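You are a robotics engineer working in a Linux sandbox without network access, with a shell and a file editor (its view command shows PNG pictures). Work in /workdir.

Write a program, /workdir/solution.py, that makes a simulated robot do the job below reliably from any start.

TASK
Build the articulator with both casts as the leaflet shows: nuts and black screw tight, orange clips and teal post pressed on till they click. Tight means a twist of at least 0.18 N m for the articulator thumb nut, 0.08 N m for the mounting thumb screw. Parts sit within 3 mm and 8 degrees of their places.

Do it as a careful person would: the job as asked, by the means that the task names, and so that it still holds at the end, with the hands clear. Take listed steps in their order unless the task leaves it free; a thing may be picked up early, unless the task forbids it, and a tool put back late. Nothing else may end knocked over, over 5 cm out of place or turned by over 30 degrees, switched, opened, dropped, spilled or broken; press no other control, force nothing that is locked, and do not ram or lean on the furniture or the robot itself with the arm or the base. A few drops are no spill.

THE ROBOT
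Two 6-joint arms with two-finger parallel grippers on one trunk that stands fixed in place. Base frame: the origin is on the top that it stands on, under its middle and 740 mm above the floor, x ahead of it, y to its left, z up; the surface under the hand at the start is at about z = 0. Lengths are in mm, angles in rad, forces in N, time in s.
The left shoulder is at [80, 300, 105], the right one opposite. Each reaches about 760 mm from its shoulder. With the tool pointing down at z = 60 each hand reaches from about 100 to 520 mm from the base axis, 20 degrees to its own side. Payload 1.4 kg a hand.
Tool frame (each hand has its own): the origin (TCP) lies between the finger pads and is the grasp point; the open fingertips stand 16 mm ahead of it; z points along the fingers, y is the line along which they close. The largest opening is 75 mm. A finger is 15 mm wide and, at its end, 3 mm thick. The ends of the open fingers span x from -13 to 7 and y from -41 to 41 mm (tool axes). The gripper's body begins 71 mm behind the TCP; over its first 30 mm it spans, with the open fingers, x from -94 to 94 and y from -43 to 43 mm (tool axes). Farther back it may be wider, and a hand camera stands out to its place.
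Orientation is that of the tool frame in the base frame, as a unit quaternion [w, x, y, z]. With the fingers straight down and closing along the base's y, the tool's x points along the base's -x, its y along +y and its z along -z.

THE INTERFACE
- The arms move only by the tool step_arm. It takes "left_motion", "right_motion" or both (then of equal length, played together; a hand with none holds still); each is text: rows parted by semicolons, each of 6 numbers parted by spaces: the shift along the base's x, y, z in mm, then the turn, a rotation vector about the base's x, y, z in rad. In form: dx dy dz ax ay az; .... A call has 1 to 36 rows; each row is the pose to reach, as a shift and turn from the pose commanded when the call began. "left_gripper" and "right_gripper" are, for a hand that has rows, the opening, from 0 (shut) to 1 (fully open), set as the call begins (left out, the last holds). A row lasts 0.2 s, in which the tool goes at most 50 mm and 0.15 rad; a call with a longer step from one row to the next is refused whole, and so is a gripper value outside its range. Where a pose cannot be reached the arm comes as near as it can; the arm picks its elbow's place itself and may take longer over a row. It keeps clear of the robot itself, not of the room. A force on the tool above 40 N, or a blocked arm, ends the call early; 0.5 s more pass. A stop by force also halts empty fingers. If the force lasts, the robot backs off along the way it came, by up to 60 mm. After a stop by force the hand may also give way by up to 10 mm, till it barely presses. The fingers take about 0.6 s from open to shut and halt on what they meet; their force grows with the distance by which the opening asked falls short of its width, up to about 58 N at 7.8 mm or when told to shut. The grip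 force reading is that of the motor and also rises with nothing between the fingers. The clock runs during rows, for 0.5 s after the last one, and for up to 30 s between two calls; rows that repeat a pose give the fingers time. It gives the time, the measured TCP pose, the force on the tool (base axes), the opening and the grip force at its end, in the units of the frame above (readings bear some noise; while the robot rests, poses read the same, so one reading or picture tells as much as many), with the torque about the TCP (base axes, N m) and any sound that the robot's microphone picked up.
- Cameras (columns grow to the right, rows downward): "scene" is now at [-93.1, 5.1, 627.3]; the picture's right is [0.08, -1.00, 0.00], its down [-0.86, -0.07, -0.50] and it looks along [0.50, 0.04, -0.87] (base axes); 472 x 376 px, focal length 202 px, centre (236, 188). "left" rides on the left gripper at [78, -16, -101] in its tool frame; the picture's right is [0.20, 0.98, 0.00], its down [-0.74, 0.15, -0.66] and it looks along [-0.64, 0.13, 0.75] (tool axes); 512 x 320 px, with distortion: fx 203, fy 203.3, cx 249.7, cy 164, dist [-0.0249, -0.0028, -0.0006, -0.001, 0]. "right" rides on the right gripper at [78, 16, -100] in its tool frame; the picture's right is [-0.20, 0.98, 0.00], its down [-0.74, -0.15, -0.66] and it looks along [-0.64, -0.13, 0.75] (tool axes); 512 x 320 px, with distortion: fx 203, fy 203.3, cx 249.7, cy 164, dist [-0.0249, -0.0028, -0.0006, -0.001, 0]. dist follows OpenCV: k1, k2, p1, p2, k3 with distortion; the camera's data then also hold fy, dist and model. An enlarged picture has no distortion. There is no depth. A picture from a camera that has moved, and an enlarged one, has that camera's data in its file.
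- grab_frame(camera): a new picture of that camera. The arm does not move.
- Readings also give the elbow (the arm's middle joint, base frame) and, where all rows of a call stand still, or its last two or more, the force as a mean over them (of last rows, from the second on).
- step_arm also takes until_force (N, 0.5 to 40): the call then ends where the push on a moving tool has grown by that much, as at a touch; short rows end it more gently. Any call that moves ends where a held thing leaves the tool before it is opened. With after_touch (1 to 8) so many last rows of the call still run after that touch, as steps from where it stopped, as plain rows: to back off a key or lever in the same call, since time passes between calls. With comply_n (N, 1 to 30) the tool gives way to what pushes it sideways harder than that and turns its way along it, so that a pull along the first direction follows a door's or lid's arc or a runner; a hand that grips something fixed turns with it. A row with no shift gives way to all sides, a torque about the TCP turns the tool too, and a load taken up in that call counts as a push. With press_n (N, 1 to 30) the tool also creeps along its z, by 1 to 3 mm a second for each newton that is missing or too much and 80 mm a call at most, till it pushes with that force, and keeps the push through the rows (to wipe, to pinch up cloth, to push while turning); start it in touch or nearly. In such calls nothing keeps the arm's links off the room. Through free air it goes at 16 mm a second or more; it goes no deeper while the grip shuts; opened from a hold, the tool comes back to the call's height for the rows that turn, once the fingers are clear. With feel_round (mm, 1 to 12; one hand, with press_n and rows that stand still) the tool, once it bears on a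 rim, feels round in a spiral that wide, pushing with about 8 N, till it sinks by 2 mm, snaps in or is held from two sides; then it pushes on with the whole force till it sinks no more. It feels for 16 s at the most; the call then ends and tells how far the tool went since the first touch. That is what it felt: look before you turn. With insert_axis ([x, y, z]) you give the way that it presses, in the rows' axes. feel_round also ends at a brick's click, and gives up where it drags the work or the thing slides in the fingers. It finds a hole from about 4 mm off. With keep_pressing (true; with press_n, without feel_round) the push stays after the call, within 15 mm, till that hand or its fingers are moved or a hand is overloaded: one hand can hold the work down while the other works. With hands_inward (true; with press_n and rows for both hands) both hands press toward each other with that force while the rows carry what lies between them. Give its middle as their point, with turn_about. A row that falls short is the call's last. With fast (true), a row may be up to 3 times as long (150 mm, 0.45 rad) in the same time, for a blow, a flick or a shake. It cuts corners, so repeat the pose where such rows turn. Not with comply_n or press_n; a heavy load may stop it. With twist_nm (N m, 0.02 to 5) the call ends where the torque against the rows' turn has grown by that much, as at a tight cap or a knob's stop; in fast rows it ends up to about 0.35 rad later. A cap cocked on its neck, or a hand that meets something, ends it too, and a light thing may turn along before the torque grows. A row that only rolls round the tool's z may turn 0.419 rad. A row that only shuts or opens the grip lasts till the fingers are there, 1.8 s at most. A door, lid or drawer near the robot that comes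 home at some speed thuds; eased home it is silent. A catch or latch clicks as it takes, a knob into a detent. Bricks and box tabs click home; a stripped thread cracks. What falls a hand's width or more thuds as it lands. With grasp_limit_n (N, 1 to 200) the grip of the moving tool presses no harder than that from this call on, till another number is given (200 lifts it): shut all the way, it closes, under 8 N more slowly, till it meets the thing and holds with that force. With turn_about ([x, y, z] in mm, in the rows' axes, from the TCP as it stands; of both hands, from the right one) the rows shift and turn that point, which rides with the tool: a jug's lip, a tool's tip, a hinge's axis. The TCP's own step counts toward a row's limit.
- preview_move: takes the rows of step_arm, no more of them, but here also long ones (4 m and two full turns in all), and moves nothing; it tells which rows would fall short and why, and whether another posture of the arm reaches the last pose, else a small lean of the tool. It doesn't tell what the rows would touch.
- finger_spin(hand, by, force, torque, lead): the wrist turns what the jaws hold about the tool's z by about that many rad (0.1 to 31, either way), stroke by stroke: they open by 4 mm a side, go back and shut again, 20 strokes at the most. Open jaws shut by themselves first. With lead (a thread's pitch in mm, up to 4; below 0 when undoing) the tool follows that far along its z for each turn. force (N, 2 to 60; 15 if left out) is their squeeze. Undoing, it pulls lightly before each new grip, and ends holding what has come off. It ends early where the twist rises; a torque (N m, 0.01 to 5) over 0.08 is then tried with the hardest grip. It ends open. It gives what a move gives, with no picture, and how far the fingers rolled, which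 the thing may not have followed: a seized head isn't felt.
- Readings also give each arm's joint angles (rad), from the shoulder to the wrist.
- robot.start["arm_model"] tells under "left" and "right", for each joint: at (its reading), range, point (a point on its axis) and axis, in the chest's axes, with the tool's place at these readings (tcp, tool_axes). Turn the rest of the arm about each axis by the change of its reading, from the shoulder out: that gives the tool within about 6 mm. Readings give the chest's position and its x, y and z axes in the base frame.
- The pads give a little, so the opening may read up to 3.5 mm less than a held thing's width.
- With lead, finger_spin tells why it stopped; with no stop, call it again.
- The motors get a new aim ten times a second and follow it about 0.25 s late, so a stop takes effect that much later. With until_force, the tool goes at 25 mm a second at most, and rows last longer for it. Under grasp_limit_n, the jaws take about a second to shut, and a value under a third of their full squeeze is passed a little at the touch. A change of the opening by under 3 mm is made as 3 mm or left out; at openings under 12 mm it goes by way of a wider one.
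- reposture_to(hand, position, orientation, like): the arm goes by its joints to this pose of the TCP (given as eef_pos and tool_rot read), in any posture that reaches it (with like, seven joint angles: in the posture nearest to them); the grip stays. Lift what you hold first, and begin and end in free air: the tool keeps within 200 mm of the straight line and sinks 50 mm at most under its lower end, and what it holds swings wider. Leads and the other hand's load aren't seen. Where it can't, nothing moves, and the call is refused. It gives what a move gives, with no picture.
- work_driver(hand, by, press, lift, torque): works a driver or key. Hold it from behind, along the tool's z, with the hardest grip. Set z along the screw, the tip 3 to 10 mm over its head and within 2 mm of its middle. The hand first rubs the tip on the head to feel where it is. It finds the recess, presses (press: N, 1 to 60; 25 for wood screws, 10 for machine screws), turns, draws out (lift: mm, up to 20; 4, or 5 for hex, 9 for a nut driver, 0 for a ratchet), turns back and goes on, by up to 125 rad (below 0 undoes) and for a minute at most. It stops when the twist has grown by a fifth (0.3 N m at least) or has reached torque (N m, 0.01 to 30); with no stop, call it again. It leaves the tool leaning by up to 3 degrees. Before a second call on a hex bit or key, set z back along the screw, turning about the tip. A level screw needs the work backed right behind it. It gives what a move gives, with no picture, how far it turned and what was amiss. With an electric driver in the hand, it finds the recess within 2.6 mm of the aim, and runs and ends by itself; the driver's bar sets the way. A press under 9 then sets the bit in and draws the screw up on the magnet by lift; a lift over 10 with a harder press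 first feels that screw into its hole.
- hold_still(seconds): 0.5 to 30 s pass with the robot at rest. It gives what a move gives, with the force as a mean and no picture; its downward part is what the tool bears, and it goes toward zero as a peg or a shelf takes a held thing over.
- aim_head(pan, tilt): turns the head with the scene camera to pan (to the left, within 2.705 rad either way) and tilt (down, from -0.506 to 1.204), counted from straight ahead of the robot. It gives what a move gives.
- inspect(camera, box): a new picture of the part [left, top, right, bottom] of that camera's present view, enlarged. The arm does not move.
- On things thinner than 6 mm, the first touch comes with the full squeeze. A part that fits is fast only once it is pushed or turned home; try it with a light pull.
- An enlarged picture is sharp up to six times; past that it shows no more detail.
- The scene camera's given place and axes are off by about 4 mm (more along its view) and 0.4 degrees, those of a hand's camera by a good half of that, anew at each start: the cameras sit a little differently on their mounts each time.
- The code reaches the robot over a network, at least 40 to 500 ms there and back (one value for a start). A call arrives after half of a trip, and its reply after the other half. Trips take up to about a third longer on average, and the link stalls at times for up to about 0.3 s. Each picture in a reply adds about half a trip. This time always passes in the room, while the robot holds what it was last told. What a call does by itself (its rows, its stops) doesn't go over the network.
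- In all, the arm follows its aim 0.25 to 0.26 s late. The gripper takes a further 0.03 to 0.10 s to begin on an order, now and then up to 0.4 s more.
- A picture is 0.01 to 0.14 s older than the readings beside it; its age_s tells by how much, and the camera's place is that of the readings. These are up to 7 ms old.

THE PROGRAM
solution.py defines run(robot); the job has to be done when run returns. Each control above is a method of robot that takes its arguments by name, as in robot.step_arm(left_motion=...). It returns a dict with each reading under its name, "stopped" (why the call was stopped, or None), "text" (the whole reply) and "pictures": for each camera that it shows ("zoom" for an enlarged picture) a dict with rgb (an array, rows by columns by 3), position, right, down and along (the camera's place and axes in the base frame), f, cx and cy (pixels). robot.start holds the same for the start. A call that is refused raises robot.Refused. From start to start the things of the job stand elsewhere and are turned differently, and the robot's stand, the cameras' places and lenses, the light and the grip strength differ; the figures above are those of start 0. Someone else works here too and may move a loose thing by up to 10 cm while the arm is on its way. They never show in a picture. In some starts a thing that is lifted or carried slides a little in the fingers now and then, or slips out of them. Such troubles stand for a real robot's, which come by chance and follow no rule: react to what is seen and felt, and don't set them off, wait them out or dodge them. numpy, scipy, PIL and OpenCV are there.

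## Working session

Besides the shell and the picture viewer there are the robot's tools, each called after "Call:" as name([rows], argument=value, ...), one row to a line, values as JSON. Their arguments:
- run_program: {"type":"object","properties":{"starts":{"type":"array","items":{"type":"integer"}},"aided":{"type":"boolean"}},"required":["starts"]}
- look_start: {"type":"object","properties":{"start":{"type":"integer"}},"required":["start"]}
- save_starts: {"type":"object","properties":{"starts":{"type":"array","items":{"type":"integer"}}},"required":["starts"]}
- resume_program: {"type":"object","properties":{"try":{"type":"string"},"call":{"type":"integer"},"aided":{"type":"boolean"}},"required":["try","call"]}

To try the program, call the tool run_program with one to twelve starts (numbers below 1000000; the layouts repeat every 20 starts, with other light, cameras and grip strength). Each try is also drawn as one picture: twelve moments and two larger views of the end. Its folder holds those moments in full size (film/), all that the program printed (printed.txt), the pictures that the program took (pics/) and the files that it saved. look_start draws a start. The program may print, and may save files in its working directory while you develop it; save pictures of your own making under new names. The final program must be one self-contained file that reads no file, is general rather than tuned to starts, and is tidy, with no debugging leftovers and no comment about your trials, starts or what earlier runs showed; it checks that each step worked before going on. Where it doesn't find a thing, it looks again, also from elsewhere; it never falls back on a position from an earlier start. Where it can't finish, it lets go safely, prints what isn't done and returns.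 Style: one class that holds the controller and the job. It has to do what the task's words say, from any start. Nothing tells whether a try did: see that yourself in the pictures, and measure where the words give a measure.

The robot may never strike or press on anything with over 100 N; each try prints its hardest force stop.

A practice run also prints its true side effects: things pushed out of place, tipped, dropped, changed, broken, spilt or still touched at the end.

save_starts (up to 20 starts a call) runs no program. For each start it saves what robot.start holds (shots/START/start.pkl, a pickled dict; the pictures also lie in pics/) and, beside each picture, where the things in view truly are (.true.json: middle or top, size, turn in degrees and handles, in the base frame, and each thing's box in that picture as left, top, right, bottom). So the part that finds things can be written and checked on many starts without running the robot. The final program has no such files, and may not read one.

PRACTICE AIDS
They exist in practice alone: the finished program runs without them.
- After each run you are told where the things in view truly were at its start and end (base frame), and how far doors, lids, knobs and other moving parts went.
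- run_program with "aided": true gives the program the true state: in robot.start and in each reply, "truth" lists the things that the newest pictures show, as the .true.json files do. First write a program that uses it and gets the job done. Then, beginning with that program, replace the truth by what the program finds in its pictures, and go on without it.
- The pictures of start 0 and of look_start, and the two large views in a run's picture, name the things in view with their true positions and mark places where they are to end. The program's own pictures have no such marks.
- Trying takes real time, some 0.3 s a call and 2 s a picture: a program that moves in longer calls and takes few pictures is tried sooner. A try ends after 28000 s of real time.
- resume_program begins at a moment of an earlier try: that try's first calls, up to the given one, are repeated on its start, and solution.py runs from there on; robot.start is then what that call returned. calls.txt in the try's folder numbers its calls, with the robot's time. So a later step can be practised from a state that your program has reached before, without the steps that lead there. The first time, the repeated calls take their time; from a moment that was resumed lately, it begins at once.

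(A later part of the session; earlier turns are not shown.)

```bash
cd /workdir; cut -c1-200 runs/024_start23/printed.txt | grep -n "" | sed -n 1,175p
```

```text
1:[27 60s] SNAP 0
2:[27 60s] unknown ['holder', 'wax bite (9)', 'thumb screw (17)']
3:[27 60s] grip sleeve (1) left yaw -15 tilt 15 cost 1.8 2.2s take seat
4:[38 81s] grasp True 18.4 tool miss [-1.04  0.34 -1.62] at [282.5 216.3   7.9   0.4   0.    1.1]
5:[42 89s]   misfit 0.86 [ 0.2 -0.7 88.4] [0.1 0.7 0.2]
6:[45 92s]   misfit 0.24 [-0.  -0.2 94.7] [-0.1  0.2  0.4]
7:[46 95s]   misfit 0.46 [-0.3  0.4 83.6] [-0.1  0.2  0.4]
8:[49 100s]   misfit 0.89 [ 0.5 -0.6  1.8] [-0.3 -0.5  0.4]
9:[53 104s]   misfit 0.75 [ 0.5 -0.5 -0.4] [-0.   0.2  0.6]
10:[53 104s] placed sleeve (1) [ 74.5  -60.49  13.59   0.02   0.25 -29.44] base [233.25  86.35   8.01  -0.02  -0.01   0.35]
11:[53 104s] SNAP 1
12:[53 104s] grip sleeve (2) left yaw -15 tilt 15 cost 1.2 2.0s take seat
13:[64 123s] grasp True 18.2 tool miss [-0.06  0.01 -1.24] at [282.3 266.4   7.9   0.1  -0.1   1.6]
14:[68 130s]   misfit 0.78 [-0.6  0.3 91. ] [0.1 0.8 0.3]
15:[71 133s]   misfit 1.31 [ 0.6 -1.1 95. ] [ 0.   0.1 -0.1]
16:[74 136s]   misfit 1.06 [-0.6 -0.8 94.3] [-0.2  0.3  0.1]
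17:[75 139s]   misfit 0.4 [-0.3 -0.2 83. ] [-0.2 -0.2  0.2]
18:[78 144s]   misfit 0.98 [ 0.6 -0.6 -0.3] [-0.1 -0.8  0.2]
19:[82 148s]   misfit 0.9 [ 0.5 -0.6 -0.6] [0.1 0.5 0.5]
20:[82 148s] placed sleeve (2) [ 74.54  59.4   13.41   0.19   0.47 -29.54] base [233.26  86.3    8.01  -0.    -0.02   0.31]
21:[82 148s] SNAP 2
22:[82 148s] grip bridge (3) left yaw 0 tilt 0 cost 7.3 0.3s take seat
23:[93 166s] grasp True 23.8 tool miss [-1.05 -0.04 -1.93] at [229.  316.4   7.9  -0.   -0.    0.4]
24:[97 177s]   misfit 1.7 [ 0.1 -1.3 27. ] [-0.8  0.2 -0.2]
25:[100 180s]   misfit 0.54 [ 0.3  0.3 31.6] [-0.2  0.1  0.1]
26:[101 183s]   misfit 1.15 [ 0.1 -1.  22.8] [-0.1  0.1  0.1]
27:[104 185s]   misfit 0.68 [-0.3 -0.4 -0.1] [0.1 0.2 0.1]
28:[108 189s]   misfit 0.66 [-0.2 -0.4 -0.1] [-0.   0.2  0.1]
29:[108 189s] placed bridge (3) [ 73.77  -0.43  75.94   0.14   0.18 -89.87] base [233.14  86.17   8.02  -0.    -0.03   0.38]
30:[108 189s] SNAP 3
31:[108 189s] grip thumb nut (4) right yaw 0 tilt 25 cost 3.7 2.8s take seat
32:[113 210s]   pic r 203  [ 0.4  1.3  2.7 -0.2  0.1  0. ] mat:100 thu4:0 thu5:97 pin7:100 upp10:100 upp11:85 rig:95 LOST ['thumb nut (4)'] 
33:[116 216s] SEARCH thumb nut (4)
34:[120 228s]   found holder [208.9 461.3   8.    0.    0.    0.5]
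35:[120 228s]   found thumb screw (17) [231.  461.   18.5   0.   -0.    0.3]
36:[128 244s]   found thumb nut (4) [ 321.1 -398.6    8.    -0.     0.     0.3]
37:[131 251s] grip thumb nut (4) right yaw -15 tilt 25 cost 3.7 3.0s take seat
38:[141 269s] grasp True 26.2 tool miss [ 0.34 -0.07 -1.27] at [ 320.8 -398.5    8.1   -0.    -0.2    0.4]
39:[146 280s]   misfit 0.28 [ 0.1  0.  10.9] [-0.7 -0.8  0.3]
40:[149 284s]   misfit 1.1 [ 0.4  0.6 10. ] [-0.7 -2.   0.1]
41:[149 284s] WIGGLE 1.5
42:[152 289s]   misfit 2.03 [ 1.1  1.3 10. ] [-0.4 -2.  -0.2]
43:[152 289s] WIGGLE 2.5
44:[155 294s]   misfit 3.34 [ 2.   2.2 10. ] [-0.2 -2.3 -0.4]
45:[158 297s]   misfit 0.91 [ 0.8  0.2 14.9] [ 0.2 -0.5 -0.5]
46:[161 300s]   misfit 1.27 [ 1.1 -0.5 12.7] [0.  0.2 0. ]
47:[164 303s]   misfit 1.52 [ 1.4 -0.3 12.6] [-0.   0.5  0. ]
48:[167 306s]   misfit 1.24 [ 0.9 -0.7 13.8] [-0.1  0.1  0. ]
49:[170 310s]   misfit 1.11 [-0.7 -0.8  0.3] [-0.  -0.1  0.2]
50:[174 314s]   misfit 1.12 [-0.7 -0.8  0.4] [ 0.2 -0.  -0.3]
51:[174 314s] placed thumb nut (4) [73.27 59.19 95.87  0.15  0.08 74.7 ] base [233.48  86.26   8.02  -0.01  -0.04   0.49]
52:[174 314s] stroke left 88 -152
53:[183 336s]   roll: part z 95.3 tool off [ 1.4 -2.7  1.4] base [233.39  86.29   0.41]
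54:[185 350s]   roll: part z 95.3 tool off [ 0.3  0.4 -0.9] base [233.39  86.29   0.41]
55:[189 361s]   roll: part z 94.0 tool off [ 1.1 -1.5 -0.7] base [233.32  86.33   0.43]
56:[191 371s]   roll: part z 94.0 tool off [ 0.9 -0.1 -0.8] base [233.32  86.33   0.43]
57:[195 384s]   roll: part z 92.4 tool off [-0.4 -1.  -0. ] base [233.29  86.32   0.43]
58:[196 390s] step_arm {'stopped': 'stopped in row 16 (left hand): the torque grew by the amount asked; the commanded pose is now the measured one'}
59:[199 394s]   roll: part z 91.7 tool off [-1.3 -1.   0.3] base [233.29  86.31   0.42]
60:[201 397s]     twist 0.03 0.09 J6 112.4 26.0
61:[202 398s]     twist 0.03 0.09 J6 109.1 25.1
62:[203 399s]     twist 0.03 0.08 J6 105.6 25.1
63:[204 400s]     twist 0.07 0.05 J6 101.8 25.1
64:[205 401s]     twist 0.08 0.03 J6 97.8 25.1
65:[206 401s]     twist 0.05 0.03 J6 93.8 24.9
66:[207 402s]     twist 0.03 0.05 J6 90.0 25.1
67:[208 403s]     twist 0.09 0.07 J6 86.4 25.1
68:[209 404s]     twist 0.08 0.02 J6 82.2 24.9
69:[210 405s]     twist 0.08 0.01 J6 78.0 24.9
70:[211 406s]     twist 0.07 0.04 J6 74.1 24.9
71:[212 406s]     twist 0.04 0.03 J6 70.1 24.9
72:[213 407s]     twist 0.04 0.0 J6 65.8 24.9
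73:[214 408s]     twist 0.05 0.04 J6 61.8 24.9
74:[215 409s]     twist 0.03 0.05 J6 58.0 24.9
75:[216 410s]     twist 0.04 0.02 J6 53.9 24.9
76:[218 412s]   roll: part z 91.7 tool off [ 1.3  1.4 -0.1] base [233.29  86.31   0.42]
77:[221 415s]   roll: part z 91.2 tool off [ 0.2 -0.5  0.1] base [233.25  86.32   0.44]
78:[223 428s]   roll: part z 91.2 tool off [ 0.3  1.5 -0.6] base [233.25  86.32   0.44]
79:[227 440s]   roll: part z 89.7 tool off [-0.5 -0.3 -0.5] base [233.22  86.33   0.46]
80:[228 448s] step_arm {'stopped': 'stopped in row 22 (left hand): the torque grew by the amount asked; the commanded pose is now the measured one'}
81:[231 453s]   roll: part z 88.4 tool off [ 0.1 -0.4 -1.2] base [233.21  86.39   0.48]
82:[233 456s]     twist 0.02 0.08 J6 112.3 26.2
83:[234 457s]     twist 0.06 0.06 J6 108.6 26.2
84:[235 458s]     twist 0.03 0.09 J6 105.2 26.0
85:[236 459s]     twist 0.01 0.08 J6 101.8 26.0
86:[237 460s]     twist 0.03 0.09 J6 98.5 26.0
87:[238 460s]     twist 0.02 0.08 J6 95.1 25.1
88:[239 461s]     twist 0.03 0.08 J6 91.6 25.1
89:[240 462s]     twist 0.03 0.08 J6 88.1 24.9
90:[241 463s]     twist 0.02 0.08 J6 84.6 24.9
91:[242 464s]     twist 0.11 0.09 J6 81.3 24.9
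92:[243 465s]     twist 0.06 0.04 J6 77.4 24.9
93:[244 466s]     twist 0.03 0.07 J6 73.8 24.9
94:[245 466s]     twist 0.02 0.08 J6 70.3 24.9
95:[246 467s]     twist 0.04 0.09 J6 67.0 24.9
96:[247 468s]     twist 0.05 0.08 J6 63.5 24.9
97:[248 469s]     twist 0.06 0.08 J6 60.1 24.9
98:[249 470s]     twist 0.04 0.07 J6 56.5 24.9
99:[250 471s]     twist 0.04 0.09 J6 53.1 24.9
100:[252 473s]   roll: part z 88.4 tool off [-0.5  0.9 -1.3] base [233.21  86.39   0.48]
101:[255 476s]   roll: part z 88.1 tool off [ 1.2 -1.6 -0.3] base [233.21  86.62   0.58]
102:[257 487s]   roll: part z 88.1 tool off [ 0.1 -0.3 -0.3] base [233.21  86.62   0.58]
103:[258 492s] step_arm {'stopped': 'stopped in row 16 (left hand): the held thing left the tool; the commanded pose is now the measured one'}
104:[261 495s]   roll: part z 87.5 tool off [1.2 0.9 0.3] base [233.13  86.67   0.52]
105:[263 499s]     twist 0.4 0.15 J6 112.4 26.4
106:[264 500s]     twist 0.45 0.17 J6 110.0 26.4
107:[265 500s]     twist 0.55 0.22 J6 108.1 26.4
108:[266 501s]     twist 0.4 0.25 J6 106.6 26.4
109:[267 502s]     twist 0.33 0.23 J6 104.9 26.4
110:[268 503s]     twist 0.61 0.26 J6 103.5 26.4
111:[269 504s]     twist 0.43 0.27 J6 102.3 26.4
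112:[270 505s]     twist 0.51 0.28 J6 101.1 26.4
113:[271 506s]     twist 0.5 0.28 J6 100.0 26.4
114:[272 506s]     twist 0.47 0.27 J6 98.7 26.6
115:[273 507s]     twist 0.56 0.24 J6 97.2 26.8
116:[274 508s]     twist 0.37 0.25 J6 95.6 26.8
117:[275 509s]     twist 0.36 0.2 J6 93.6 26.8
118:[276 510s]     twist 0.32 0.17 J6 91.2 26.8
119:[277 511s]     twist 0.21 0.15 J6 88.6 26.8
120:[278 512s]     twist 0.21 0.09 J6 85.2 26.6
121:[279 512s]     twist 0.14 0.07 J6 81.7 26.4
122:[280 513s]     twist -0.14 -0.08 J6 76.4 25.5
123:[281 514s]     twist 0.04 0.04 J6 72.4 25.1
124:[282 515s]     twist 0.4 0.15 J6 69.8 24.9
125:[283 516s]     twist 0.42 0.26 J6 68.4 24.9
126:[284 516s]     twist 0.58 0.29 J6 67.4 24.9
127:[285 517s]     twist 0.51 0.31 J6 66.6 24.9
128:[286 518s]     twist 0.73 0.31 J6 65.8 25.1
129:[287 519s]     twist 0.44 0.35 J6 65.4 25.1
130:[291 522s]   misfit 0.39 [ 0.2  0.2 -0.7] [0.4 0.5 0. ]
131:[291 522s] placed thumb nut (4) [74.22 60.17 87.35  0.04  0.67 75.05] base [233.1   86.64   8.01  -0.01  -0.05   0.4 ]
132:[291 522s] SNAP 4
133:[291 522s] grip thumb nut (5) right yaw 0 tilt 15 cost 2.1 1.8s take seat
134:[303 546s] grasp True 27.2 tool miss [-0.32  0.11 -1.39] at [ 343.2 -238.5    8.     0.    -0.2    0.5]
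135:[307 554s]   misfit 2.11 [ 0.1 -2.  11.4] [-0.3  0.8  0.1]
136:[310 557s]   misfit 0.81 [ 0.2  0.8 11.7] [0.  0.  0.3]
137:[313 561s]   misfit 0.29 [-0.  -0.2 -0.1] [-0.2 -0.3 -0. ]
138:[317 565s]   misfit 0.51 [-0.2 -0.5  0.2] [-0.1 -0.1 -0.1]
139:[317 565s] placed thumb nut (5) [ 73.84 -60.45  95.65   0.01  -0.16  59.87] base [233.07  86.65   8.02  -0.    -0.04   0.43]
140:[317 565s] stroke left 72 -168
141:[325 585s]   roll: part z 95.2 tool off [-0.1  0.3  1. ] base [233.04  86.6    0.46]
142:[327 598s]   roll: part z 95.2 tool off [-0.1 -0.7 -1.2] base [233.04  86.6    0.46]
143:[331 608s]   roll: part z 93.7 tool off [-2.2 -1.4 -0.8] base [233.06  86.57   0.49]
144:[333 618s]   roll: part z 93.7 tool off [ 0.1  1.  -0.1] base [233.06  86.57   0.49]
145:[337 629s]   roll: part z 92.3 tool off [-0.8 -0.5 -0.5] base [233.07  86.56   0.47]
146:[339 643s]   roll: part z 92.3 tool off [ 0.4  1.1 -0.1] base [233.07  86.56   0.47]
147:[343 657s]   roll: part z 90.7 tool off [-1.4 -0.8  0.9] base [233.09  86.59   0.44]
148:[345 667s]   roll: part z 90.7 tool off [ 0.6 -0.7  0.1] base [233.09  86.59   0.44]
149:[349 678s]   roll: part z 89.1 tool off [-0.7 -0.9 -0.1] base [233.13  86.52   0.47]
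150:[351 688s]   roll: part z 89.1 tool off [-0.   0.5 -1. ] base [233.13  86.52   0.47]
151:[352 692s] step_arm {'stopped': 'stopped in row 11 (left hand): the torque grew by the amount asked; the commanded pose is now the measured one'}
152:[355 694s]   roll: part z 88.1 tool off [-0.4  0.9 -2. ] base [233.17  86.55   0.47]
153:[357 698s]     twist 0.06 0.02 J6 111.6 25.1
154:[358 699s]     twist 0.05 0.04 J6 107.7 25.1
155:[359 700s]     twist 0.03 -0.0 J6 103.3 25.1
156:[360 700s]     twist 0.07 0.03 J6 99.3 25.1
157:[361 701s]     twist 0.05 0.04 J6 95.4 25.1
158:[362 702s]     twist 0.09 0.02 J6 91.3 25.1
159:[363 703s]     twist 0.05 0.04 J6 87.3 25.1
160:[364 704s]     twist 0.1 0.02 J6 83.2 25.1
161:[365 705s]     twist 0.05 0.03 J6 79.1 25.1
162:[366 706s]     twist 0.06 0.03 J6 75.1 25.1
163:[367 706s]     twist 0.07 0.07 J6 71.5 25.1
164:[368 707s]     twist 0.07 0.03 J6 67.5 25.1
165:[369 708s]     twist 0.05 0.03 J6 63.4 25.1
166:[370 709s]     twist 0.04 0.02 J6 59.3 25.1
167:[371 710s]     twist 0.09 0.02 J6 55.1 25.1
168:[373 712s]   roll: part z 88.1 tool off [-1.3  0.2 -0.8] base [233.17  86.55   0.47]
169:[374 715s]   roll: part z 88.1 tool off [-1.5  1.1 -2.2] base [233.17  86.55   0.47]
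170:[375 720s] step_arm {'stopped': 'stopped in row 13 (left hand): the held thing left the tool; the commanded pose is now the measured one'}
171:[378 723s]   roll: part z 87.7 tool off [ 1.7  0.5 -1.8] base [233.16  86.46   0.43]
172:[380 726s]     twist 0.49 0.13 J6 112.9 25.1
173:[381 727s]     twist 0.38 0.15 J6 110.2 25.1
174:[382 728s]     twist 0.41 0.16 J6 107.7 25.1
175:[383 729s]     twist 0.53 0.24 J6 106.1 25.1
```

```bash
cd /workdir && cut -c1-180 runs/024_start23/printed.txt | sed -n 176,225p; echo ======; cut -c1-180 runs/024_start22/printed.txt | grep -v "twist 0.0\|twist -0.0\|misfit" | head -130
```

```text
[384 730s]     twist 0.52 0.25 J6 104.6 25.1
[385 730s]     twist 0.62 0.24 J6 103.0 25.1
[386 731s]     twist 0.79 0.27 J6 101.8 25.1
[387 732s]     twist 0.59 0.28 J6 100.6 25.1
[388 733s]     twist 0.57 0.28 J6 99.4 25.1
[389 734s]     twist 0.51 0.29 J6 98.4 25.1
[390 735s]     twist 0.53 0.28 J6 97.3 25.3
[391 736s]     twist 0.63 0.31 J6 96.5 25.3
[392 736s]     twist 0.67 0.28 J6 95.3 25.3
[393 737s]     twist 0.64 0.3 J6 94.4 25.3
[394 738s]     twist 0.67 0.32 J6 93.7 25.3
[395 739s]     twist 0.66 0.31 J6 92.8 25.3
[396 740s]     twist 0.63 0.3 J6 91.9 25.3
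[397 741s]     twist 0.61 0.29 J6 90.9 25.3
[398 742s]     twist 0.7 0.27 J6 89.6 25.5
[399 742s]     twist 0.56 0.25 J6 88.2 25.5
[400 743s]     twist 0.78 0.23 J6 86.4 25.5
[401 744s]     twist 0.57 0.25 J6 84.9 25.5
[402 745s]     twist 0.6 0.26 J6 83.5 25.5
[403 746s]     twist 0.31 0.05 J6 79.7 25.5
[404 747s]     twist 0.71 0.21 J6 77.7 25.5
[405 748s]     twist 0.42 0.17 J6 75.3 25.5
[406 749s]     twist 0.53 0.19 J6 73.1 25.5
[407 750s]     twist 0.59 0.15 J6 70.5 25.5
[408 750s]     twist 0.61 0.12 J6 67.5 25.5
[409 751s]     twist 0.46 0.16 J6 65.0 25.5
[410 752s]     twist 0.57 0.22 J6 63.1 25.5
[411 753s]     twist 0.32 0.1 J6 59.9 25.5
[412 754s]     twist 0.66 0.18 J6 57.6 25.5
[413 754s]     twist 0.37 0.19 J6 55.4 25.5
[415 757s]   roll: part z 87.7 tool off [-6.1  4.8  0.6] base [233.16  86.46   0.43]
[416 760s]   roll: part z 87.7 tool off [-3.4  6.4 -2. ] base [233.16  86.46   0.43]
[417 763s] step_arm {'stopped': 'stopped in row 13 (left hand): the held thing left the tool; the commanded pose is now the measured one'}
[419 766s]   pic l 203  [-2.6  0.6  1.1 -0.1 -0.1 -0.5] mat:87 bas:19 sle1:14 bri3:37 thu5:21 cli14:85 lef:100  
[419 766s] REFIT base False mat:87 bas:14 sle1:100 bri3:33 thu5:83 cli14:85 lef:100 [233.2   86.45   8.02  -0.    -0.04   0.44]
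[420 766s]   roll: part z 87.7 tool off [28.   5.3  1.4] base [233.2   86.45   0.44]
[422 771s]     twist 0.02 -0.13 J6 109.4 0.0
[423 772s]     twist 0.01 -0.13 J6 103.5 0.0
[424 773s]     twist 0.05 -0.13 J6 97.6 0.0
[425 773s]     twist 0.02 -0.16 J6 91.4 0.0
[426 774s]     twist 0.05 -0.12 J6 85.6 0.0
[427 775s]     twist 0.02 -0.11 J6 79.9 0.0
[428 776s]     twist 0.03 -0.15 J6 73.8 0.0
[429 777s]     twist 0.05 -0.15 J6 67.7 0.0
[430 778s]     twist 0.07 -0.13 J6 61.8 0.0
[431 779s]     twist 0.01 -0.12 J6 56.1 0.0
[432 779s]     twist 0.05 -0.1 J6 50.6 0.0
[434 782s]   roll: part z 87.7 tool off [  3.2 -11.3   2.9] base [233.2   86.45   0.44]
[435 785s]   roll: part z 87.7 tool off [22.6 -6.   4.4] base [233.2   86.45   0.44]
[439 798s]   roll: part z 87.7 tool off [-18.2   2.8  -2.9] base [233.2   86.42   0.43]
======
[29 70s] SNAP 0
[29 70s] unknown ['holder', 'wax bite (9)', 'upper arm (12)', 'thumb screw (17)']
[29 70s] grip sleeve (1) left yaw -15 tilt 20 cost 2.1 2.5s take seat
[40 94s] grasp True 18.5 tool miss [-0.07  0.05 -0.1 ] at [290.9 219.9   8.    0.4   0.    0.4]
[58 125s] placed sleeve (1) [ 74.39 -60.46  13.73   0.07   0.3  -29.91] base [241.09  89.75   8.    -0.01  -0.01   0.14]
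[58 125s] SNAP 1
[58 125s] grip sleeve (2) left yaw -15 tilt 20 cost 1.5 2.2s take seat
[69 147s] grasp True 18.5 tool miss [-1.01  0.36 -0.92] at [290.9 269.9   8.    0.8  -0.    0.4]
[84 173s] placed sleeve (2) [ 74.06  59.44  13.69   0.07   0.29 -30.41] base [241.22  89.68   8.    -0.    -0.02   0.09]
[84 173s] SNAP 2
[84 173s] grip bridge (3) left yaw 0 tilt 5 cost 10.2 0.3s take seat
[95 193s] grasp True 23.8 tool miss [ 0.52  0.02 -0.58] at [ 237.7  319.8    8.    -0.1    0.  -179.9]
[113 224s] placed bridge (3) [73.92  0.42 75.93 -0.02  0.09 90.17] base [240.99  89.61   8.01  -0.01  -0.03   0.15]
[113 224s] SNAP 3
[113 224s] grip thumb nut (4) right yaw 0 tilt 25 cost 3.9 2.5s take seat
[126 256s] grasp True 27.2 tool miss [ 0.28  0.11 -1.66] at [ 349.9 -299.9    8.1   -0.1   -0.2    0. ]
[132 271s]   pic r 203  [ 0.1 -0.1 -0.2  0.   0.  -0. ] mat:88 bas:47 sle2:95 bri3:89 thu4:79 cli13:100 cli14:100 pos15:100 inc16:71  inhand [-0.  -0.  -0.1  0.  -0.  -0.2]
[135 275s]   pic r 203  [ 0.5  0.3 -0.4 -0.1  0.1 -0. ] mat:91 bas:47 sle2:100 bri3:89 thu4:79 cli13:95 cli14:95 pos15:100 inc16:75  inhand [-0.1  0.  -0.1  0.   0.1 -0. ]
[138 279s]   pic r 203  [ 0.2 -0.1 -0.   0.   0.   0.1] mat:90 bas:52 sle2:95 bri3:89 thu4:79 cli13:100 cli14:100 pos15:100 inc16:71  inhand [-0.   0.  -0.   0.1  0.1 -0.1]
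[149 292s] placed thumb nut (4) [73.38 59.03 95.69  0.23  0.18 59.96] base [241.61  89.46   8.01  -0.    -0.03   0.15]
[149 292s] stroke left 90 -150
[158 316s]   roll: part z 95.3 tool off [ 0.1 -1.6  1.3] base [241.34  89.63   0.11]
[160 332s]   roll: part z 95.3 tool off [-0.2 -0.1 -0.8] base [241.34  89.63   0.11]
[164 343s]   roll: part z 94.0 tool off [ 1.7 -1.4  1. ] base [241.2   89.69   0.13]
[166 357s]   roll: part z 94.0 tool off [1.1 1.  0.1] base [241.2   89.69   0.13]
[170 368s]   roll: part z 92.4 tool off [ 0.3 -0.4 -0.2] base [241.19  89.71   0.12]
[172 383s]   roll: part z 92.4 tool off [0.4 0.1 0.2] base [241.19  89.71   0.12]
[176 396s]   roll: part z 90.7 tool off [ 1.3  0.3 -0. ] base [241.18  89.74   0.11]
[178 408s]   roll: part z 90.7 tool off [ 0.6 -0.5 -0.4] base [241.18  89.74   0.11]
[182 421s]   roll: part z 89.2 tool off [ 0.9 -0.2  0.3] base [241.14  89.8    0.12]
[184 433s]   roll: part z 89.2 tool off [-1.2 -0.9 -0. ] base [241.14  89.8    0.12]
[185 440s] step_arm {'stopped': 'stopped in row 21 (left hand): the held thing left the tool; the commanded pose is now the measured one'}
[187 445s]   pic l 203  [-0.6  0.2  0.1  0.   0.1 -0.2] mat:100 bas:41 bri3:88 thu4:90 cli13:100 pos15:100 lef:100  
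[188 445s]   roll: part z 87.6 tool off [4.8 4.8 1. ] base [241.17  89.97  -0.12]
[191 450s]     twist 0.12 -0.08 J6 98.5 25.2
[192 451s]     twist 0.11 -0.01 J6 94.0 24.9
[193 452s]     twist 0.22 0.05 J6 90.2 24.9
[194 454s]     twist 0.31 0.07 J6 86.7 24.9
[195 455s]     twist 0.34 0.13 J6 83.8 24.9
[196 456s]     twist 0.44 0.1 J6 80.7 24.9
[197 457s]     twist 0.43 0.1 J6 77.4 24.9
[198 458s] step_arm {'stopped': 'stopped in row 1 (left hand): the held thing left the tool; the commanded pose is now the measured one'}
[200 462s]   roll: part z 87.6 tool off [12.4 12.2 -0.1] base [241.17  89.97  -0.12]
[201 464s]   roll: part z 87.6 tool off [-3.4 -0.5  0.4] base [241.17  89.97  -0.12]
[202 469s] step_arm {'stopped': 'stopped in row 13 (left hand): the held thing left the tool; the commanded pose is now the measured one'}
[204 473s]   pic l 203  [ 0.5 -0.3 -0.5  0.1 -0.   0.1] mat:100 bas:30 bri3:90 thu4:97 pos15:100 lef:100  
[205 473s]   roll: part z 87.6 tool off [-4.4  1.6  0.2] base [241.18  90.23  -0.11]
[207 477s]     twist 0.2 0.06 J6 106.7 26.9
[208 478s]     twist 0.15 0.06 J6 103.1 26.9
[212 483s]     twist 0.33 0.11 J6 85.6 24.9
[213 484s]     twist 0.3 0.17 J6 83.2 24.9
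[214 485s]     twist 0.65 0.21 J6 81.2 25.2
[215 486s]     twist 0.54 0.21 J6 79.3 25.2
[216 487s]     twist 0.69 0.24 J6 77.7 25.2
[217 488s]     twist 0.7 0.24 J6 76.1 25.2
[218 489s]     twist 0.61 0.29 J6 75.1 25.2
[219 490s]     twist 0.6 0.29 J6 74.1 25.2
[220 491s]     twist 0.6 0.3 J6 73.1 25.5
[221 492s]     twist 0.57 0.25 J6 71.6 25.5
[222 493s]     twist 0.69 0.25 J6 70.1 25.8
[223 494s]     twist 0.6 0.21 J6 68.1 25.8
[224 496s]     twist 0.61 0.18 J6 65.9 26.0
[225 497s]     twist 0.48 0.17 J6 63.5 26.3
[226 498s]     twist 0.42 0.16 J6 61.0 26.3
[228 500s] step_arm {'stopped': 'stopped in row 1 (left hand): the held thing left the tool; the commanded pose is now the measured one'}
[230 503s]   roll: part z 87.6 tool off [12.2 11.3  0.8] base [241.18  90.23  -0.11]
[231 506s]   roll: part z 87.6 tool off [ 0.5 -0.  -0.4] base [241.18  90.23  -0.11]
[232 510s] step_arm {'stopped': 'stopped in row 14 (left hand): the held thing left the tool; the commanded pose is now the measured one'}
[234 514s]   pic l 203  [-0.4  0.1 -0.2  0.  -0.1 -0.1] mat:100 bas:32 bri3:91 thu4:100 cli13:100 pos15:100 lef:97  
[235 514s]   roll: part z 87.8 tool off [0.  0.3 0.3] base [241.33  90.4   -0.21]
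[237 519s]     twist 0.39 0.24 J6 109.4 26.6
[238 520s]     twist 0.54 0.23 J6 107.7 26.6
[239 521s]     twist 0.29 0.22 J6 105.8 26.6
[240 522s]     twist 0.45 0.19 J6 103.6 26.9
[241 523s]     twist 0.34 0.2 J6 101.6 26.9
[242 524s]     twist 0.4 0.15 J6 98.9 26.9
[243 525s]     twist 0.26 0.15 J6 96.2 26.9
[244 526s]     twist 0.22 0.09 J6 92.8 26.9
[245 527s]     twist 0.16 0.06 J6 89.2 26.6
[248 530s]     twist 0.29 0.06 J6 76.0 24.9
[249 531s]     twist 0.47 0.21 J6 74.1 24.9
[250 532s]     twist 0.72 0.25 J6 72.6 25.2
[251 534s]     twist 0.64 0.26 J6 71.2 25.2
[252 535s]     twist 0.71 0.29 J6 70.2 25.2
[253 536s]     twist 0.58 0.29 J6 69.2 25.2
[254 537s]     twist 0.49 0.26 J6 67.8 25.5
[255 538s]     twist 0.53 0.26 J6 66.4 25.5
[256 539s]     twist 0.53 0.24 J6 64.8 25.8
[257 540s]     twist 0.47 0.23 J6 63.1 25.8
[258 541s]     twist 0.4 0.18 J6 60.8 26.0
[259 542s]     twist 0.5 0.21 J6 58.8 26.0
[261 544s] step_arm {'stopped': 'stopped in row 1 (left hand): the held thing left the tool; the commanded pose is now the measured one'}
[263 548s]   roll: part z 87.8 tool off [11.7 11.5 -0.6] base [241.33  90.4   -0.21]
[264 550s]   roll: part z 87.8 tool off [-4.7 -0.4  0.7] base [241.33  90.4   -0.21]
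[265 554s] step_arm {'stopped': 'stopped in row 14 (left hand): the held thing left the tool; the commanded pose is now the measured one'}
[267 558s]   pic l 203  [ 0.4 -0.1 -0.9  0.1 -0.2  0.1] mat:97 bas:32 bri3:86 thu4:97 cli13:100 pos15:100 lef:100  
[268 558s]   roll: part z 87.9 tool off [ 3.2 -0.4 -0.9] base [241.46  90.76  -0.08]
[270 563s]     twist 0.45 0.24 J6 109.5 26.3
[271 564s]     twist 0.47 0.27 J6 108.3 26.3
[272 565s]     twist 0.45 0.26 J6 106.9 26.3
[273 566s]     twist 0.46 0.25 J6 105.5 26.6
[274 567s]     twist 0.38 0.22 J6 103.6 26.6
[275 568s]     twist 0.5 0.2 J6 101.6 26.6
[276 570s]     twist 0.48 0.17 J6 99.2 26.9
[277 570s]     twist 0.34 0.14 J6 96.5 26.9
[278 572s]     twist 0.29 0.12 J6 93.5 26.9
[279 573s]     twist 0.18 0.11 J6 90.4 26.6
[280 574s]     twist 0.12 0.02 J6 86.3 26.6
[281 575s]     twist -0.12 -0.08 J6 81.0 25.8
[283 577s]     twist 0.24 0.08 J6 72.7 24.9
[284 578s]     twist 0.39 0.21 J6 70.7 24.9
[285 579s]     twist 0.39 0.23 J6 68.9 25.2
[286 580s]     twist 0.39 0.22 J6 67.1 25.2
[287 581s]     twist 0.41 0.2 J6 65.1 25.2
[288 582s]     twist 0.41 0.2 J6 63.0 25.5
[289 584s]     twist 0.45 0.17 J6 60.6 25.5
[290 584s]     twist 0.33 0.15 J6 58.0 25.5
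[291 586s] step_arm {'stopped': 'stopped in row 1 (left hand): the held thing left the tool; the commanded pose is now the measured one'}
[293 589s]   roll: part z 87.9 tool off [13.8  7.9  0.4] base [241.46  90.76  -0.08]
[294 592s]   roll: part z 87.9 tool off [-3.4  0.7  0.5] base [241.46  90.76  -0.08]
[295 598s] step_arm {'stopped': 'stopped in row 13 (left hand): the held thing left the tool; the commanded pose is now the measured one'}
[297 601s]   pic l 203  [-0.2 -0.2 -0.2  0.  -0.1 -0. ] mat:97 bas:30 bri3:92 thu4:95 pos15:100 lef:100  
[298 601s]   roll: part z 87.7 tool off [-3.9  2.7  1.1] base [241.45  90.97   0.07]
[300 606s]     twist 0.48 0.16 J6 108.1 25.8
[301 607s]     twist 0.65 0.18 J6 105.8 26.0
[302 608s]     twist 0.48 0.14 J6 103.1 26.3
[303 609s]     twist 0.44 0.11 J6 100.0 26.6
[304 610s]     twist 0.42 0.1 J6 96.8 26.6
[307 614s]     twist 0.19 -0.09 J6 80.1 24.6
[308 614s]     twist 0.27 -0.0 J6 75.7 24.6
```

```bash
cd /workdir && cut -c1-170 runs/024_start21/printed.txt | grep -v "twist 0.0\|twist -0.0\|misfit\|roll:\|SNAP" | head -150
```

```text
[29 69s] unknown ['wax bite (9)', 'thumb screw (17)']
[29 69s] grip sleeve (1) left yaw -16 tilt 20 cost 1.9 2.3s take seat
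[40 92s] grasp True 18.4 tool miss [-0.29  0.18 -0.08] at [287.  212.7   7.9  -0.2   0.1   0.4]
[55 116s] placed sleeve (1) [ 74.64 -60.37  13.51   0.09   0.44 -29.38] base [235.82  83.25   7.98   0.01  -0.02  -0.42]
[55 116s] grip sleeve (2) left yaw -16 tilt 15 cost 1.4 2.1s take seat
[66 137s] grasp True 18.4 tool miss [-0.38  0.2  -0.01] at [287.5 262.6   7.9   0.4  -0.1   0.6]
[81 161s] placed sleeve (2) [ 74.15  59.49  13.17   0.05   0.5  -15.05] base [235.99  82.99   7.98   0.01  -0.03  -0.46]
[81 161s] grip bridge (3) left yaw -1 tilt 5 cost 7.6 0.3s take seat
[92 179s] grasp True 23.8 tool miss [-1.16 -0.02 -0.4 ] at [235.  313.3   7.9  -0.1   0.   -0.4]
[110 207s] placed bridge (3) [ 73.45  -0.29  76.07  -0.24   0.04 -90.09] base [235.81  82.82   7.99   0.    -0.04  -0.41]
[110 207s] grip thumb nut (4) right yaw 15 tilt 25 cost 4.2 3.5s take seat
[123 239s] grasp True 25.5 tool miss [-1.74 -0.31 -1.63] at [ 341.4 -243.     8.1    0.1   -0.2   -0.3]
[129 253s]   pic r 203  [ 0.7 -0.1 -0.5  0.   0.  -0.1] mat:97 bas:47 hol:89 sle2:95 bri3:87 thu4:85 upp12:91 cli13:90 cli14:100 pos15:100 inc16:76  inhand [-0.  0. -0.  
[140 265s] placed thumb nut (4) [73.49 59.4  95.63  0.43  0.4  45.  ] base [236.13  82.61   8.     0.    -0.04  -0.54]
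[140 265s] stroke left 88 -152
[163 352s] step_arm {'stopped': 'stopped in row 17 (left hand): the torque grew by the amount asked; the commanded pose is now the measured one'}
[198 421s] step_arm {'stopped': 'stopped in row 17 (left hand): the held thing left the tool; the commanded pose is now the measured one'}
[203 429s]     twist 0.22 -0.02 J6 105.5 26.8
[204 430s]     twist 0.24 0.0 J6 101.1 26.8
[205 431s]     twist 0.33 0.05 J6 97.3 26.8
[206 432s]     twist 0.46 0.09 J6 93.9 26.8
[207 433s]     twist 0.35 0.15 J6 91.3 26.8
[208 434s]     twist 0.36 0.11 J6 88.2 26.8
[209 435s]     twist 0.3 0.13 J6 85.3 26.8
[210 436s]     twist 0.2 0.05 J6 81.6 26.8
[213 438s]     twist 0.16 0.01 J6 67.0 25.1
[214 439s]     twist 0.32 0.08 J6 63.5 24.9
[215 440s]     twist 0.48 0.12 J6 60.5 25.1
[216 441s]     twist 0.35 0.16 J6 58.0 25.1
[217 442s]     twist 0.42 0.12 J6 55.0 25.3
[218 443s] step_arm {'stopped': 'stopped in row 1 (left hand): the held thing left the tool; the commanded pose is now the measured one'}
[224 454s] step_arm {'stopped': 'stopped in row 16 (left hand): the held thing left the tool; the commanded pose is now the measured one'}
[229 462s]     twist 0.25 0.1 J6 107.3 24.9
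[230 463s]     twist 0.5 0.23 J6 105.6 24.9
[231 464s]     twist 0.43 0.26 J6 104.2 24.9
[232 465s]     twist 0.51 0.26 J6 102.8 25.1
[233 466s]     twist 0.48 0.28 J6 101.7 25.1
[234 467s]     twist 0.58 0.31 J6 100.9 25.1
[235 468s]     twist 0.57 0.32 J6 100.2 25.1
[239 471s] placed thumb nut (4) [73.87 60.32 87.32 -0.41  0.37 44.64] base [236.2   83.83   7.99  -0.    -0.05  -0.81]
[239 471s] grip thumb nut (5) right yaw 0 tilt 20 cost 2.3 2.2s take seat
[251 497s] grasp True 27.2 tool miss [-0.1   0.13 -1.67] at [ 340.7 -308.4    8.    -0.1   -0.5   -0.8]
[265 518s] placed thumb nut (5) [ 73.52 -60.38  95.71  -0.38  -0.43  29.42] base [236.32  83.61   8.     0.01  -0.05  -0.73]
[265 518s] stroke left 72 -168
[300 650s] step_arm {'stopped': 'stopped in row 9 (left hand): the torque grew by the amount asked; the commanded pose is now the measured one'}
[305 656s]     twist 0.17 0.08 J6 109.8 26.8
[306 658s]     twist 0.35 0.17 J6 107.3 26.8
[307 658s]     twist 0.29 0.19 J6 105.1 26.8
[308 659s]     twist 0.45 0.19 J6 102.9 26.8
[309 660s]     twist 0.5 0.23 J6 101.2 26.8
[310 661s]     twist 0.38 0.24 J6 99.6 26.8
[311 662s]     twist 0.42 0.25 J6 98.1 26.8
[312 663s]     twist 0.34 0.23 J6 96.3 26.8
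[313 664s]     twist 0.36 0.23 J6 94.6 26.8
[314 665s]     twist 0.42 0.19 J6 92.4 26.8
[315 666s]     twist 0.27 0.15 J6 89.8 26.8
[316 667s]     twist 0.19 0.16 J6 87.2 26.8
[317 668s]     twist 0.21 0.13 J6 84.3 26.4
[319 670s]     twist -0.12 -0.03 J6 76.3 25.5
[321 672s]     twist 0.42 0.17 J6 70.5 24.9
[322 673s]     twist 0.44 0.26 J6 69.1 24.9
[323 674s]     twist 0.55 0.27 J6 67.8 24.9
[324 675s]     twist 0.53 0.29 J6 66.8 24.9
[325 676s]     twist 0.42 0.32 J6 66.1 25.1
[329 679s] placed thumb nut (5) [ 73.88 -60.18  88.12  -0.38   0.42  29.28] base [236.17  83.65   7.99   0.01  -0.05  -0.69]
[329 679s] grip lower plate (6) right yaw 0 tilt 20 cost 5.9 1.5s take seat
[341 705s] grasp True 54.9 tool miss [-0.53  0.17 -0.49] at [ 183.7 -221.9    7.7   -0.     0.1   -0.4]
[361 733s] placed lower plate (6) [-0.58  0.08 13.99  0.05 -0.18  0.15] base [236.68  83.77   8.01   0.    -0.06  -0.56]
[361 733s] grip pin table (7) right yaw -30 tilt 15 cost 5.2 3.1s take seat
[372 756s] grasp True 31.0 tool miss [-0.3   0.19 -2.06] at [ 261.5 -397.9    8.1   -0.3   -0.2   -0.7]
[386 778s] placed pin table (7) [-62.53  -0.37  14.88  -0.2   -0.75  74.67] base [236.29  83.74   8.     0.01  -0.05  -0.71]
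[386 778s] no grip lower cast (8) 0.5s
[386 778s] grip lower cast (8) right yaw -60 tilt 0 cost 4.0 0.4s take 
[386 778s] grip lower cast (8) left yaw -1 tilt 20 cost 2.9 0.7s  seat
[386 778s] changeover 10.3 [229.47 -92.23   8.     0.    -0.    -0.49]
[390 795s]   pic r 203  [-0.1 -0.3 -0.3  0.1  0.2 -0.1] mat:92 low8:95 upp10:96 upp11:0 rig:97 LOST ['upper plate (11)'] 
[398 804s] grasp True 58.0 tool miss [-0.71 -0.44 -0.78] at [ 183.1 -311.9    8.1   -0.4   -0.3   -0.8]
[406 818s] grip lower cast (8) right yaw -1 tilt 20 cost 4.7 1.1s take seat
[412 832s]   pic r 203  [-0.   0.1 -0.   0.1 -0.1  0.1] mat:97 bas:51 sle1:80 bri3:76 low6:94 low8:88 upp10:96 rig:100  
[416 838s]   pic r 203  [-0.2  0.1 -0.3  0.1  0.  -0. ] mat:87 bas:50 sle1:65 bri3:70 thu5:78 low8:97 upp10:93  
[417 838s] grasp True 58.1 tool miss [ 1.17  0.03 -1.52] at [230.1 -95.3   7.9  -0.1   0.4  -0.7]
[434 861s] placed lower cast (8) [-2.21 -0.03 23.96 -0.13 -0.19  0.  ] base [236.54  84.16   8.01   0.01  -0.04  -0.66]
[434 861s] SEARCH wax bite (9)
[438 878s]   found thumb screw (17) [239.1 458.   18.5   0.    0.   -0.5]
[445 895s]   found upper plate (11) [ 344.8 -254.7    8.     0.    -0.     3.9]
[485 971s]   found wax bite (9) [ 180.  -399.8    8.     0.     0.    -1.2]
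[486 971s] grip wax bite (9) right yaw -1 tilt 0 cost 21.6 0.3s take seat
[488 982s]   pic r 203  [-0.1 -0.1  0.1 -0.   0.  -0.1] mat:97 wax9:54 rig:100  
[489 982s]   pic r 852  [-0.  0. -0.  0.  0.  0.] wax9:49 rig:100  
[492 988s]   found wax bite (9) [ 182.5 -399.9    8.     0.     0.    -0.3]
[492 988s] grip wax bite (9) right yaw 0 tilt 5 cost 12.0 0.3s take seat
[502 1002s] grasp True 56.8 tool miss [ 0.12  0.07 -0.13] at [ 182.3 -399.9    8.1    0.2   -0.3   -0.6]
[516 1024s] placed wax bite (9) [-0.41  0.42 48.69  0.39 -0.42  0.13] base [236.26  84.31   8.     0.01  -0.04  -0.69]
[516 1024s] grip upper cast (10) right yaw 60 tilt 15 cost 2.3 0.5s take seat
[527 1044s] grasp True 57.4 tool miss [-0.57  0.02 -0.43] at [ 268.8 -317.4    8.1   -0.1   -0.3   -0.6]
[541 1066s] placed upper cast (10) [-1.38  0.34 53.9   0.07 -0.21 -0.01] base [236.21  84.12   8.     0.01  -0.03  -0.55]
[541 1066s] grip upper plate (11) right yaw 18 tilt 20 cost 5.1 2.4s take seat
[552 1086s] grasp True 55.3 tool miss [-0.4  -0.05 -2.44] at [ 345.3 -254.2    8.    -0.3    0.8    1.1]
[568 1111s]   pic r 203  [ 0.1 -0.3 -0.3  0.1  0.1 -0. ] mat:98 bas:84 sle1:84 bri3:54 pin7:100 low8:97 wax9:88 upp10:94 upp11:80 upp12:75 cli13:95 cli14:95 pos15:93 rig:
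[569 1111s] placed upper plate (11) [ 0.09  0.52 81.39 -0.16  0.02  0.66] base [236.17  83.71   8.01   0.01  -0.03  -0.78]
[569 1111s] grip upper arm (12) left yaw -1 tilt 10 cost 7.0 0.1s take seat
[581 1135s] grasp True 30.0 tool miss [ 0.    0.1  -0.32] at [236.5 382.5  15.2   0.3   0.1  -0.4]
[599 1161s] placed upper arm (12) [-0.26 -0.52 94.06 -0.64 -0.24  0.08] base [235.9   83.73   8.02   0.01  -0.03  -0.5 ]
[599 1161s] grip clip (13) left yaw 0 tilt 5 cost 9.6 0.1s take seat
[610 1178s] grasp True 14.1 tool miss [ 0.14 -0.03 -0.41] at [232.2 259.5   7.9  -0.   -0.2  -0.8]
[627 1203s] step_arm {'heard': 'snap'}
[628 1204s] PRESS True [11.2, 12.6, 17.5, 20.5, -1.8]
[632 1208s] placed clip (13) [ 74.5  -20.01 104.94   0.11  -1.57   0.19] base [236.12  83.77   8.01   0.02  -0.03  -0.65]
[632 1208s] grip clip (14) left yaw 0 tilt 20 cost 3.9 0.1s take seat
[643 1225s] grasp True 14.1 tool miss [ 0.61  0.12 -0.14] at [231.6 208.1   8.    1.4   0.3 179.6]
[661 1251s] step_arm {'heard': 'snap'}
[662 1252s] PRESS True [8.5, 15.1, 16.2, 19.7, 22.5, -1.3]
[666 1256s] placed clip (14) [  74.23   19.92  105.07    1.01    0.88 -179.51] base [236.    83.8    8.02   0.02  -0.04  -0.7 ]
[666 1256s] grip post (15) left yaw 14 tilt 15 cost 2.1 0.9s take seat
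[677 1273s] grasp True 13.7 tool miss [-0.18  0.03 -1.11] at [177.5 228.2   7.9   0.4   0.   -0.2]
[689 1292s] step_arm {'heard': 'snap'}
[690 1294s] PRESS True [9.0, 12.1, 0.0]
[694 1297s] placed post (15) [ 39.55  -0.91 102.05   0.1   -1.08 -30.04] base [236.18  83.66   8.02   0.02  -0.04  -0.6 ]
[694 1297s] grip incisal pin (16) left yaw 45 tilt 25 cost 4.7 1.2s take seat
[705 1316s] grasp True 14.1 tool miss [-0.04 -0.15  0.21] at [194.3 458.6   7.8  -0.    0.1  -0.4]
[727 1354s] placed incisal pin (16) [ -62.17   -1.96   25.79    0.23   -0.52 -119.86] base [236.48  83.93   8.02   0.02  -0.03  -0.68]
[727 1354s] grip thumb screw (17) left yaw 60 tilt 15 cost 1.8 2.0s take seat
[739 1378s] grasp True 25.6 tool miss [0.12 0.1  0.41] at [238.7 458.8  18.6   0.   -0.2  -0.6]
[759 1406s] placed thumb screw (17) [ -1.11  -0.62  97.14  -0.05  -0.57 -90.31] base [236.68  83.43   8.01   0.02  -0.03  -0.32]
[759 1406s] stroke left -67 -171
[833 1585s] step_arm {'stopped': 'stopped in row 10 (left hand): the torque grew by the amount asked; the commanded pose is now the measured one'}
[838 1592s]     twist 0.14 0.07 J6 -16.8 25.5
[839 1593s]     twist 0.17 0.13 J6 -18.3 25.5
[840 1594s]     twist 0.13 0.14 J6 -19.6 25.5
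[841 1595s]     twist 0.2 0.14 J6 -21.0 25.5
[842 1596s]     twist 0.18 0.13 J6 -22.5 25.5
[843 1597s]     twist 0.16 0.12 J6 -24.2 25.5
[844 1598s]     twist 0.23 0.12 J6 -25.8 25.5
[845 1599s]     twist 0.38 0.21 J6 -26.3 25.5
[864 1621s] arm [-0.4   0.26 93.76  0.02  0.07 -0.71]
[866 1621s] placed thumb screw (17) [ -0.6    0.55  91.05  -0.     0.35 -89.89] base [236.7   82.74   8.01   0.01  -0.02  -0.28]
The articulator is built.
real clock 00:54:57
real time 3131 cpu 121
```

```bash
cd /workdir && cat dev/stiff.py; ls runs/*/log.pkl; cat src/x_nut.py
```

```text
from kin import *
import pickle,json,glob
np.set_printoptions(precision=2,suppress=True,linewidth=200)
L=pickle.load(open('../runs/007_start1/log.pkl','rb')); st=pickle.load(open('../shots/1/start.pkl','rb')); A=Arm(st,'left')
C=pose(quat2R(st['left_tool_rot']),st['left_eef_pos']); X=[];Y=[];F=[];D=[]
for n,kw,r,last in L:
    v=np.array(kw['left_motion'].split(';')[-1].split(),float); C=pose(rv(v[3:])@C[:3,:3],C[:3,3]+v[:3])
    R=pose(quat2R(r['left_tool_rot']),r['left_eef_pos']); q=A.ik(R,np.array(r['left_joint angles'])[J])[0]; qc=A.ik(C,q)[0]; _,Jm,_,_=A.fk(q,True)
    tau=Jm[:3].T@np.array(r['left_wrist_force'])/1000+Jm[3:].T@np.array(r['left_ft_torque'])
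    X.append(qc-q);Y.append(tau);F.append(r['left_wrist_force']); D.append(np.r_[R[:3,3]-C[:3,3],np.degrees(logR(R[:3,:3]@C[:3,:3].T))])
X=np.array(X);Y=np.array(Y)
for i in list(range(3,34,2))+list(range(36,48,2)): print(i,X[i]*1000,Y[i],F[i],D[i])
for j in range(6): print(j,np.polyfit(X[4:,j],Y[4:,j],1),np.corrcoef(X[4:,j],Y[4:,j])[0,1].round(2))
runs/004_start0/log.pkl
runs/005_start0/log.pkl
runs/006_start1/log.pkl
runs/007_start1/log.pkl
runs/009_start0/log.pkl

def bring(b, part, place):
    hand = b.pick(part, place)
    width, seat = hand.width, b.where(b.base) @ place
    place = place @ min(b.likenesses(part.kind), key=lambda like: b.awkwardness(
        hand, b.carrying(hand, part, seat @ like), width + 10, part.kind.entry + 8, part))
    b.travel(hand, b.carrying(hand, part, up(part.kind.entry + 6) @ b.where(b.base) @ place))
    b.line_up(hand, part, place)
    return hand, place, width
def probe(b, hand, part, place, heights):
    goal = b.carrying(hand, part, b.where(b.base) @ place)
    for h in heights:
        b.glide(hand, up(h) @ goal, 1)
        b.say('   h', h, 'part in base', fmt(b.relative(part, b.base)[0]))
        if (b.where(hand) - goal)[2, 3] > h + 5: break
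def experiment(b):
    part = b.parts[3]; place = flat(74, 60, 88, 0)
    hand, place, width = bring(b, part, place)
    b.snapshot('a')
    probe(b, hand, part, place, range(17, -6, -2))
    b.look_at(hand, part); b.say('part in base', fmt(b.relative(part, b.base)[0]))
    b.relax(hand); b.let_go(hand, width)
    b.attach(part, b.base); b.loosen(part, (0.5, 0.5, 2), (2, 2, 0))
    b.look_at(hand, part); b.say('part in base', fmt(b.relative(part, b.base)[0]))
    b.park(hand)
    left = b.hands[0]
    T = b.where(part)
    goal = pose(T[:3, 3] + [0, 0, 19], pointing_down(-35 * DEG, 0))
    b.travel(left, up(18) @ goal, 46)
    b.loosen(part, (0.5, 0.5, 2), (2, 2, 0))
    b.look_at(left, part); b.say('part in base', fmt(b.relative(part, b.base)[0]))
    b.snapshot('b')
```

```bash
cd /workdir/dev && python3 stiff.py | tail -8; cd ..; grep -h -i "twist\|torq\|^.*T \[" runs/014_start0/printed.txt runs/015_start0/printed.txt runs/016_start0/printed.txt | cut -c1-200 | tail -60; cat src/x_spin.py src/x_t.py
```

```text
44 [  1.14  21.11  20.79 -34.26  -0.56  -1.29] [ 0.03 -2.37 -1.62 -0.14  0.03 -0.  ] [-0.4, 0.8, 6.7] [ 0.7  -0.5  11.9  -0.42 -0.15  0.15]
46 [ -0.42  38.24  29.18 -52.44  -1.74  -1.25] [-0.13 -3.85 -2.26  0.02  0.11 -0.01] [-0.8, 2.8, 11.0] [ 0.4  -0.9  19.6  -0.79 -0.35  0.08]
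0 [-27.51  -0.04] -0.3
1 [-77.92  -0.14] -0.94
2 [-66.89  -0.17] -0.91
3 [-7.28 -0.03] -0.56
4 [-3.43 -0.01] -0.19
5 [-4.43 -0.02] -0.54
[270 528s] step_arm {'stopped': 'stopped in row 7 (left hand): the torque grew by the amount asked; the commanded pose is now the measured one', 'stopped in row 7 (left hand)': 'the torque grew by the

def sweep(b, hand, centre, a0, a1, step=0.14):
    out, j = [], None
    for a in np.linspace(a0, a1, 2 + int(abs(a1 - a0) / step)):
        j = b.solve(hand, pose(centre, pointing_down(a, 0)), j)[0]; out.append(j)
    return out
def tq(b): return np.array(b.log[-1][2]['left_ft_torque']), b.log[-1][2]['left_wrist_force'], b.log[-1][2]['left_grip_force']
def experiment(b):
    part = b.parts[3]; hand = b.hands[0]
    b.rest_free(hand)
    y0 = b.bearing(hand, b.where(part)); a0, a1 = y0 + 100 * DEG, y0 - 100 * DEG
    cen = lambda: apply(b.where(b.base), [74, 60, 108])
    b.glide(hand, pose(cen(), pointing_down(y0, 0)), 3)
    b.drive(hand, sweep(b, hand, cen(), y0, a0), 40)
    for k in range(14):
        b.loosen(part, (0.1, 0.1, 1), (0, 0, 0)); b.loosen(b.base, (0.3, 0.3, 0), (0, 0, 0.3))
        b.look_at(hand, part); b.rest_free(hand)
        b.say('nut z', round(b.relative(part, b.base)[0][2, 3], 2), 'tool', b.relative(hand, b.base)[0][:3, 3], 'base', fmt(b.where(b.base))[[0, 1, 5]])
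        ps = sweep(b, hand, cen(), a0, a1)
        b.drive(hand, ps[:1], 0, rest=6, grasp_limit_n=15)
        b.say('   shut', hand.width, tq(b))
        ok = b.drive(hand, ps, rest=1, twist_nm=0.12)
        b.say('   rolled', ok, round(hand.joints[5], 2), tq(b), 'tool', b.relative(hand, b.base)[0][:3, 3], 'lag', (hand.aim - hand.joints) / DEG)
        if not ok: break
        b.drive(hand, ps[-1:] * 2 + ps[::-1], 40, rest=1)
    b.look_at(hand, part)
    b.say('nut z', round(b.relative(part, b.base)[0][2, 3], 2), 'tool', b.relative(hand, b.base)[0][:3, 3], 'base', fmt(b.where(b.base))[[0, 1, 5]])
    b.snapshot('c')

def tq(b): return np.array(b.log[-1][2]['left_ft_torque']), b.log[-1][2]['left_wrist_force'], b.log[-1][2]['left_grip_force']
def experiment(b):
    part = b.parts[3]; hand = b.hands[0]
    cen = apply(b.where(b.base), [74, 60, 108]); T = b.where(hand); T[:3, 3] = cen
    b.drive(hand, [b.aimed(hand)], 40, rest=2)
    T = pose(cen) @ flat(0, 0, 0, 70 * DEG) @ pose(-cen) @ T
    b.glide(hand, T)
    b.drive(hand, [b.aimed(hand)], 0, rest=6, grasp_limit_n=200)
    j0 = hand.joints[5]
    for k in range(1, 16):
        G = pose(cen) @ flat(0, 0, 0, -4 * k * DEG) @ pose(-cen) @ T
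        b.drive(hand, [b.solve(hand, G, b.aimed(hand))[0]], rest=1)
        b.say(k * 4, 'J6', round((hand.joints[5] - j0) / DEG, 2), 'lag', (hand.aim - hand.joints) / DEG, tq(b), hand.width)
        if k % 5 == 0:
            b.loosen(b.base, (1, 1, 0), (0, 0, 1)); b.picture(hand.camera); b.say('base', fmt(b.where(b.base))[[0, 1, 5]])
```

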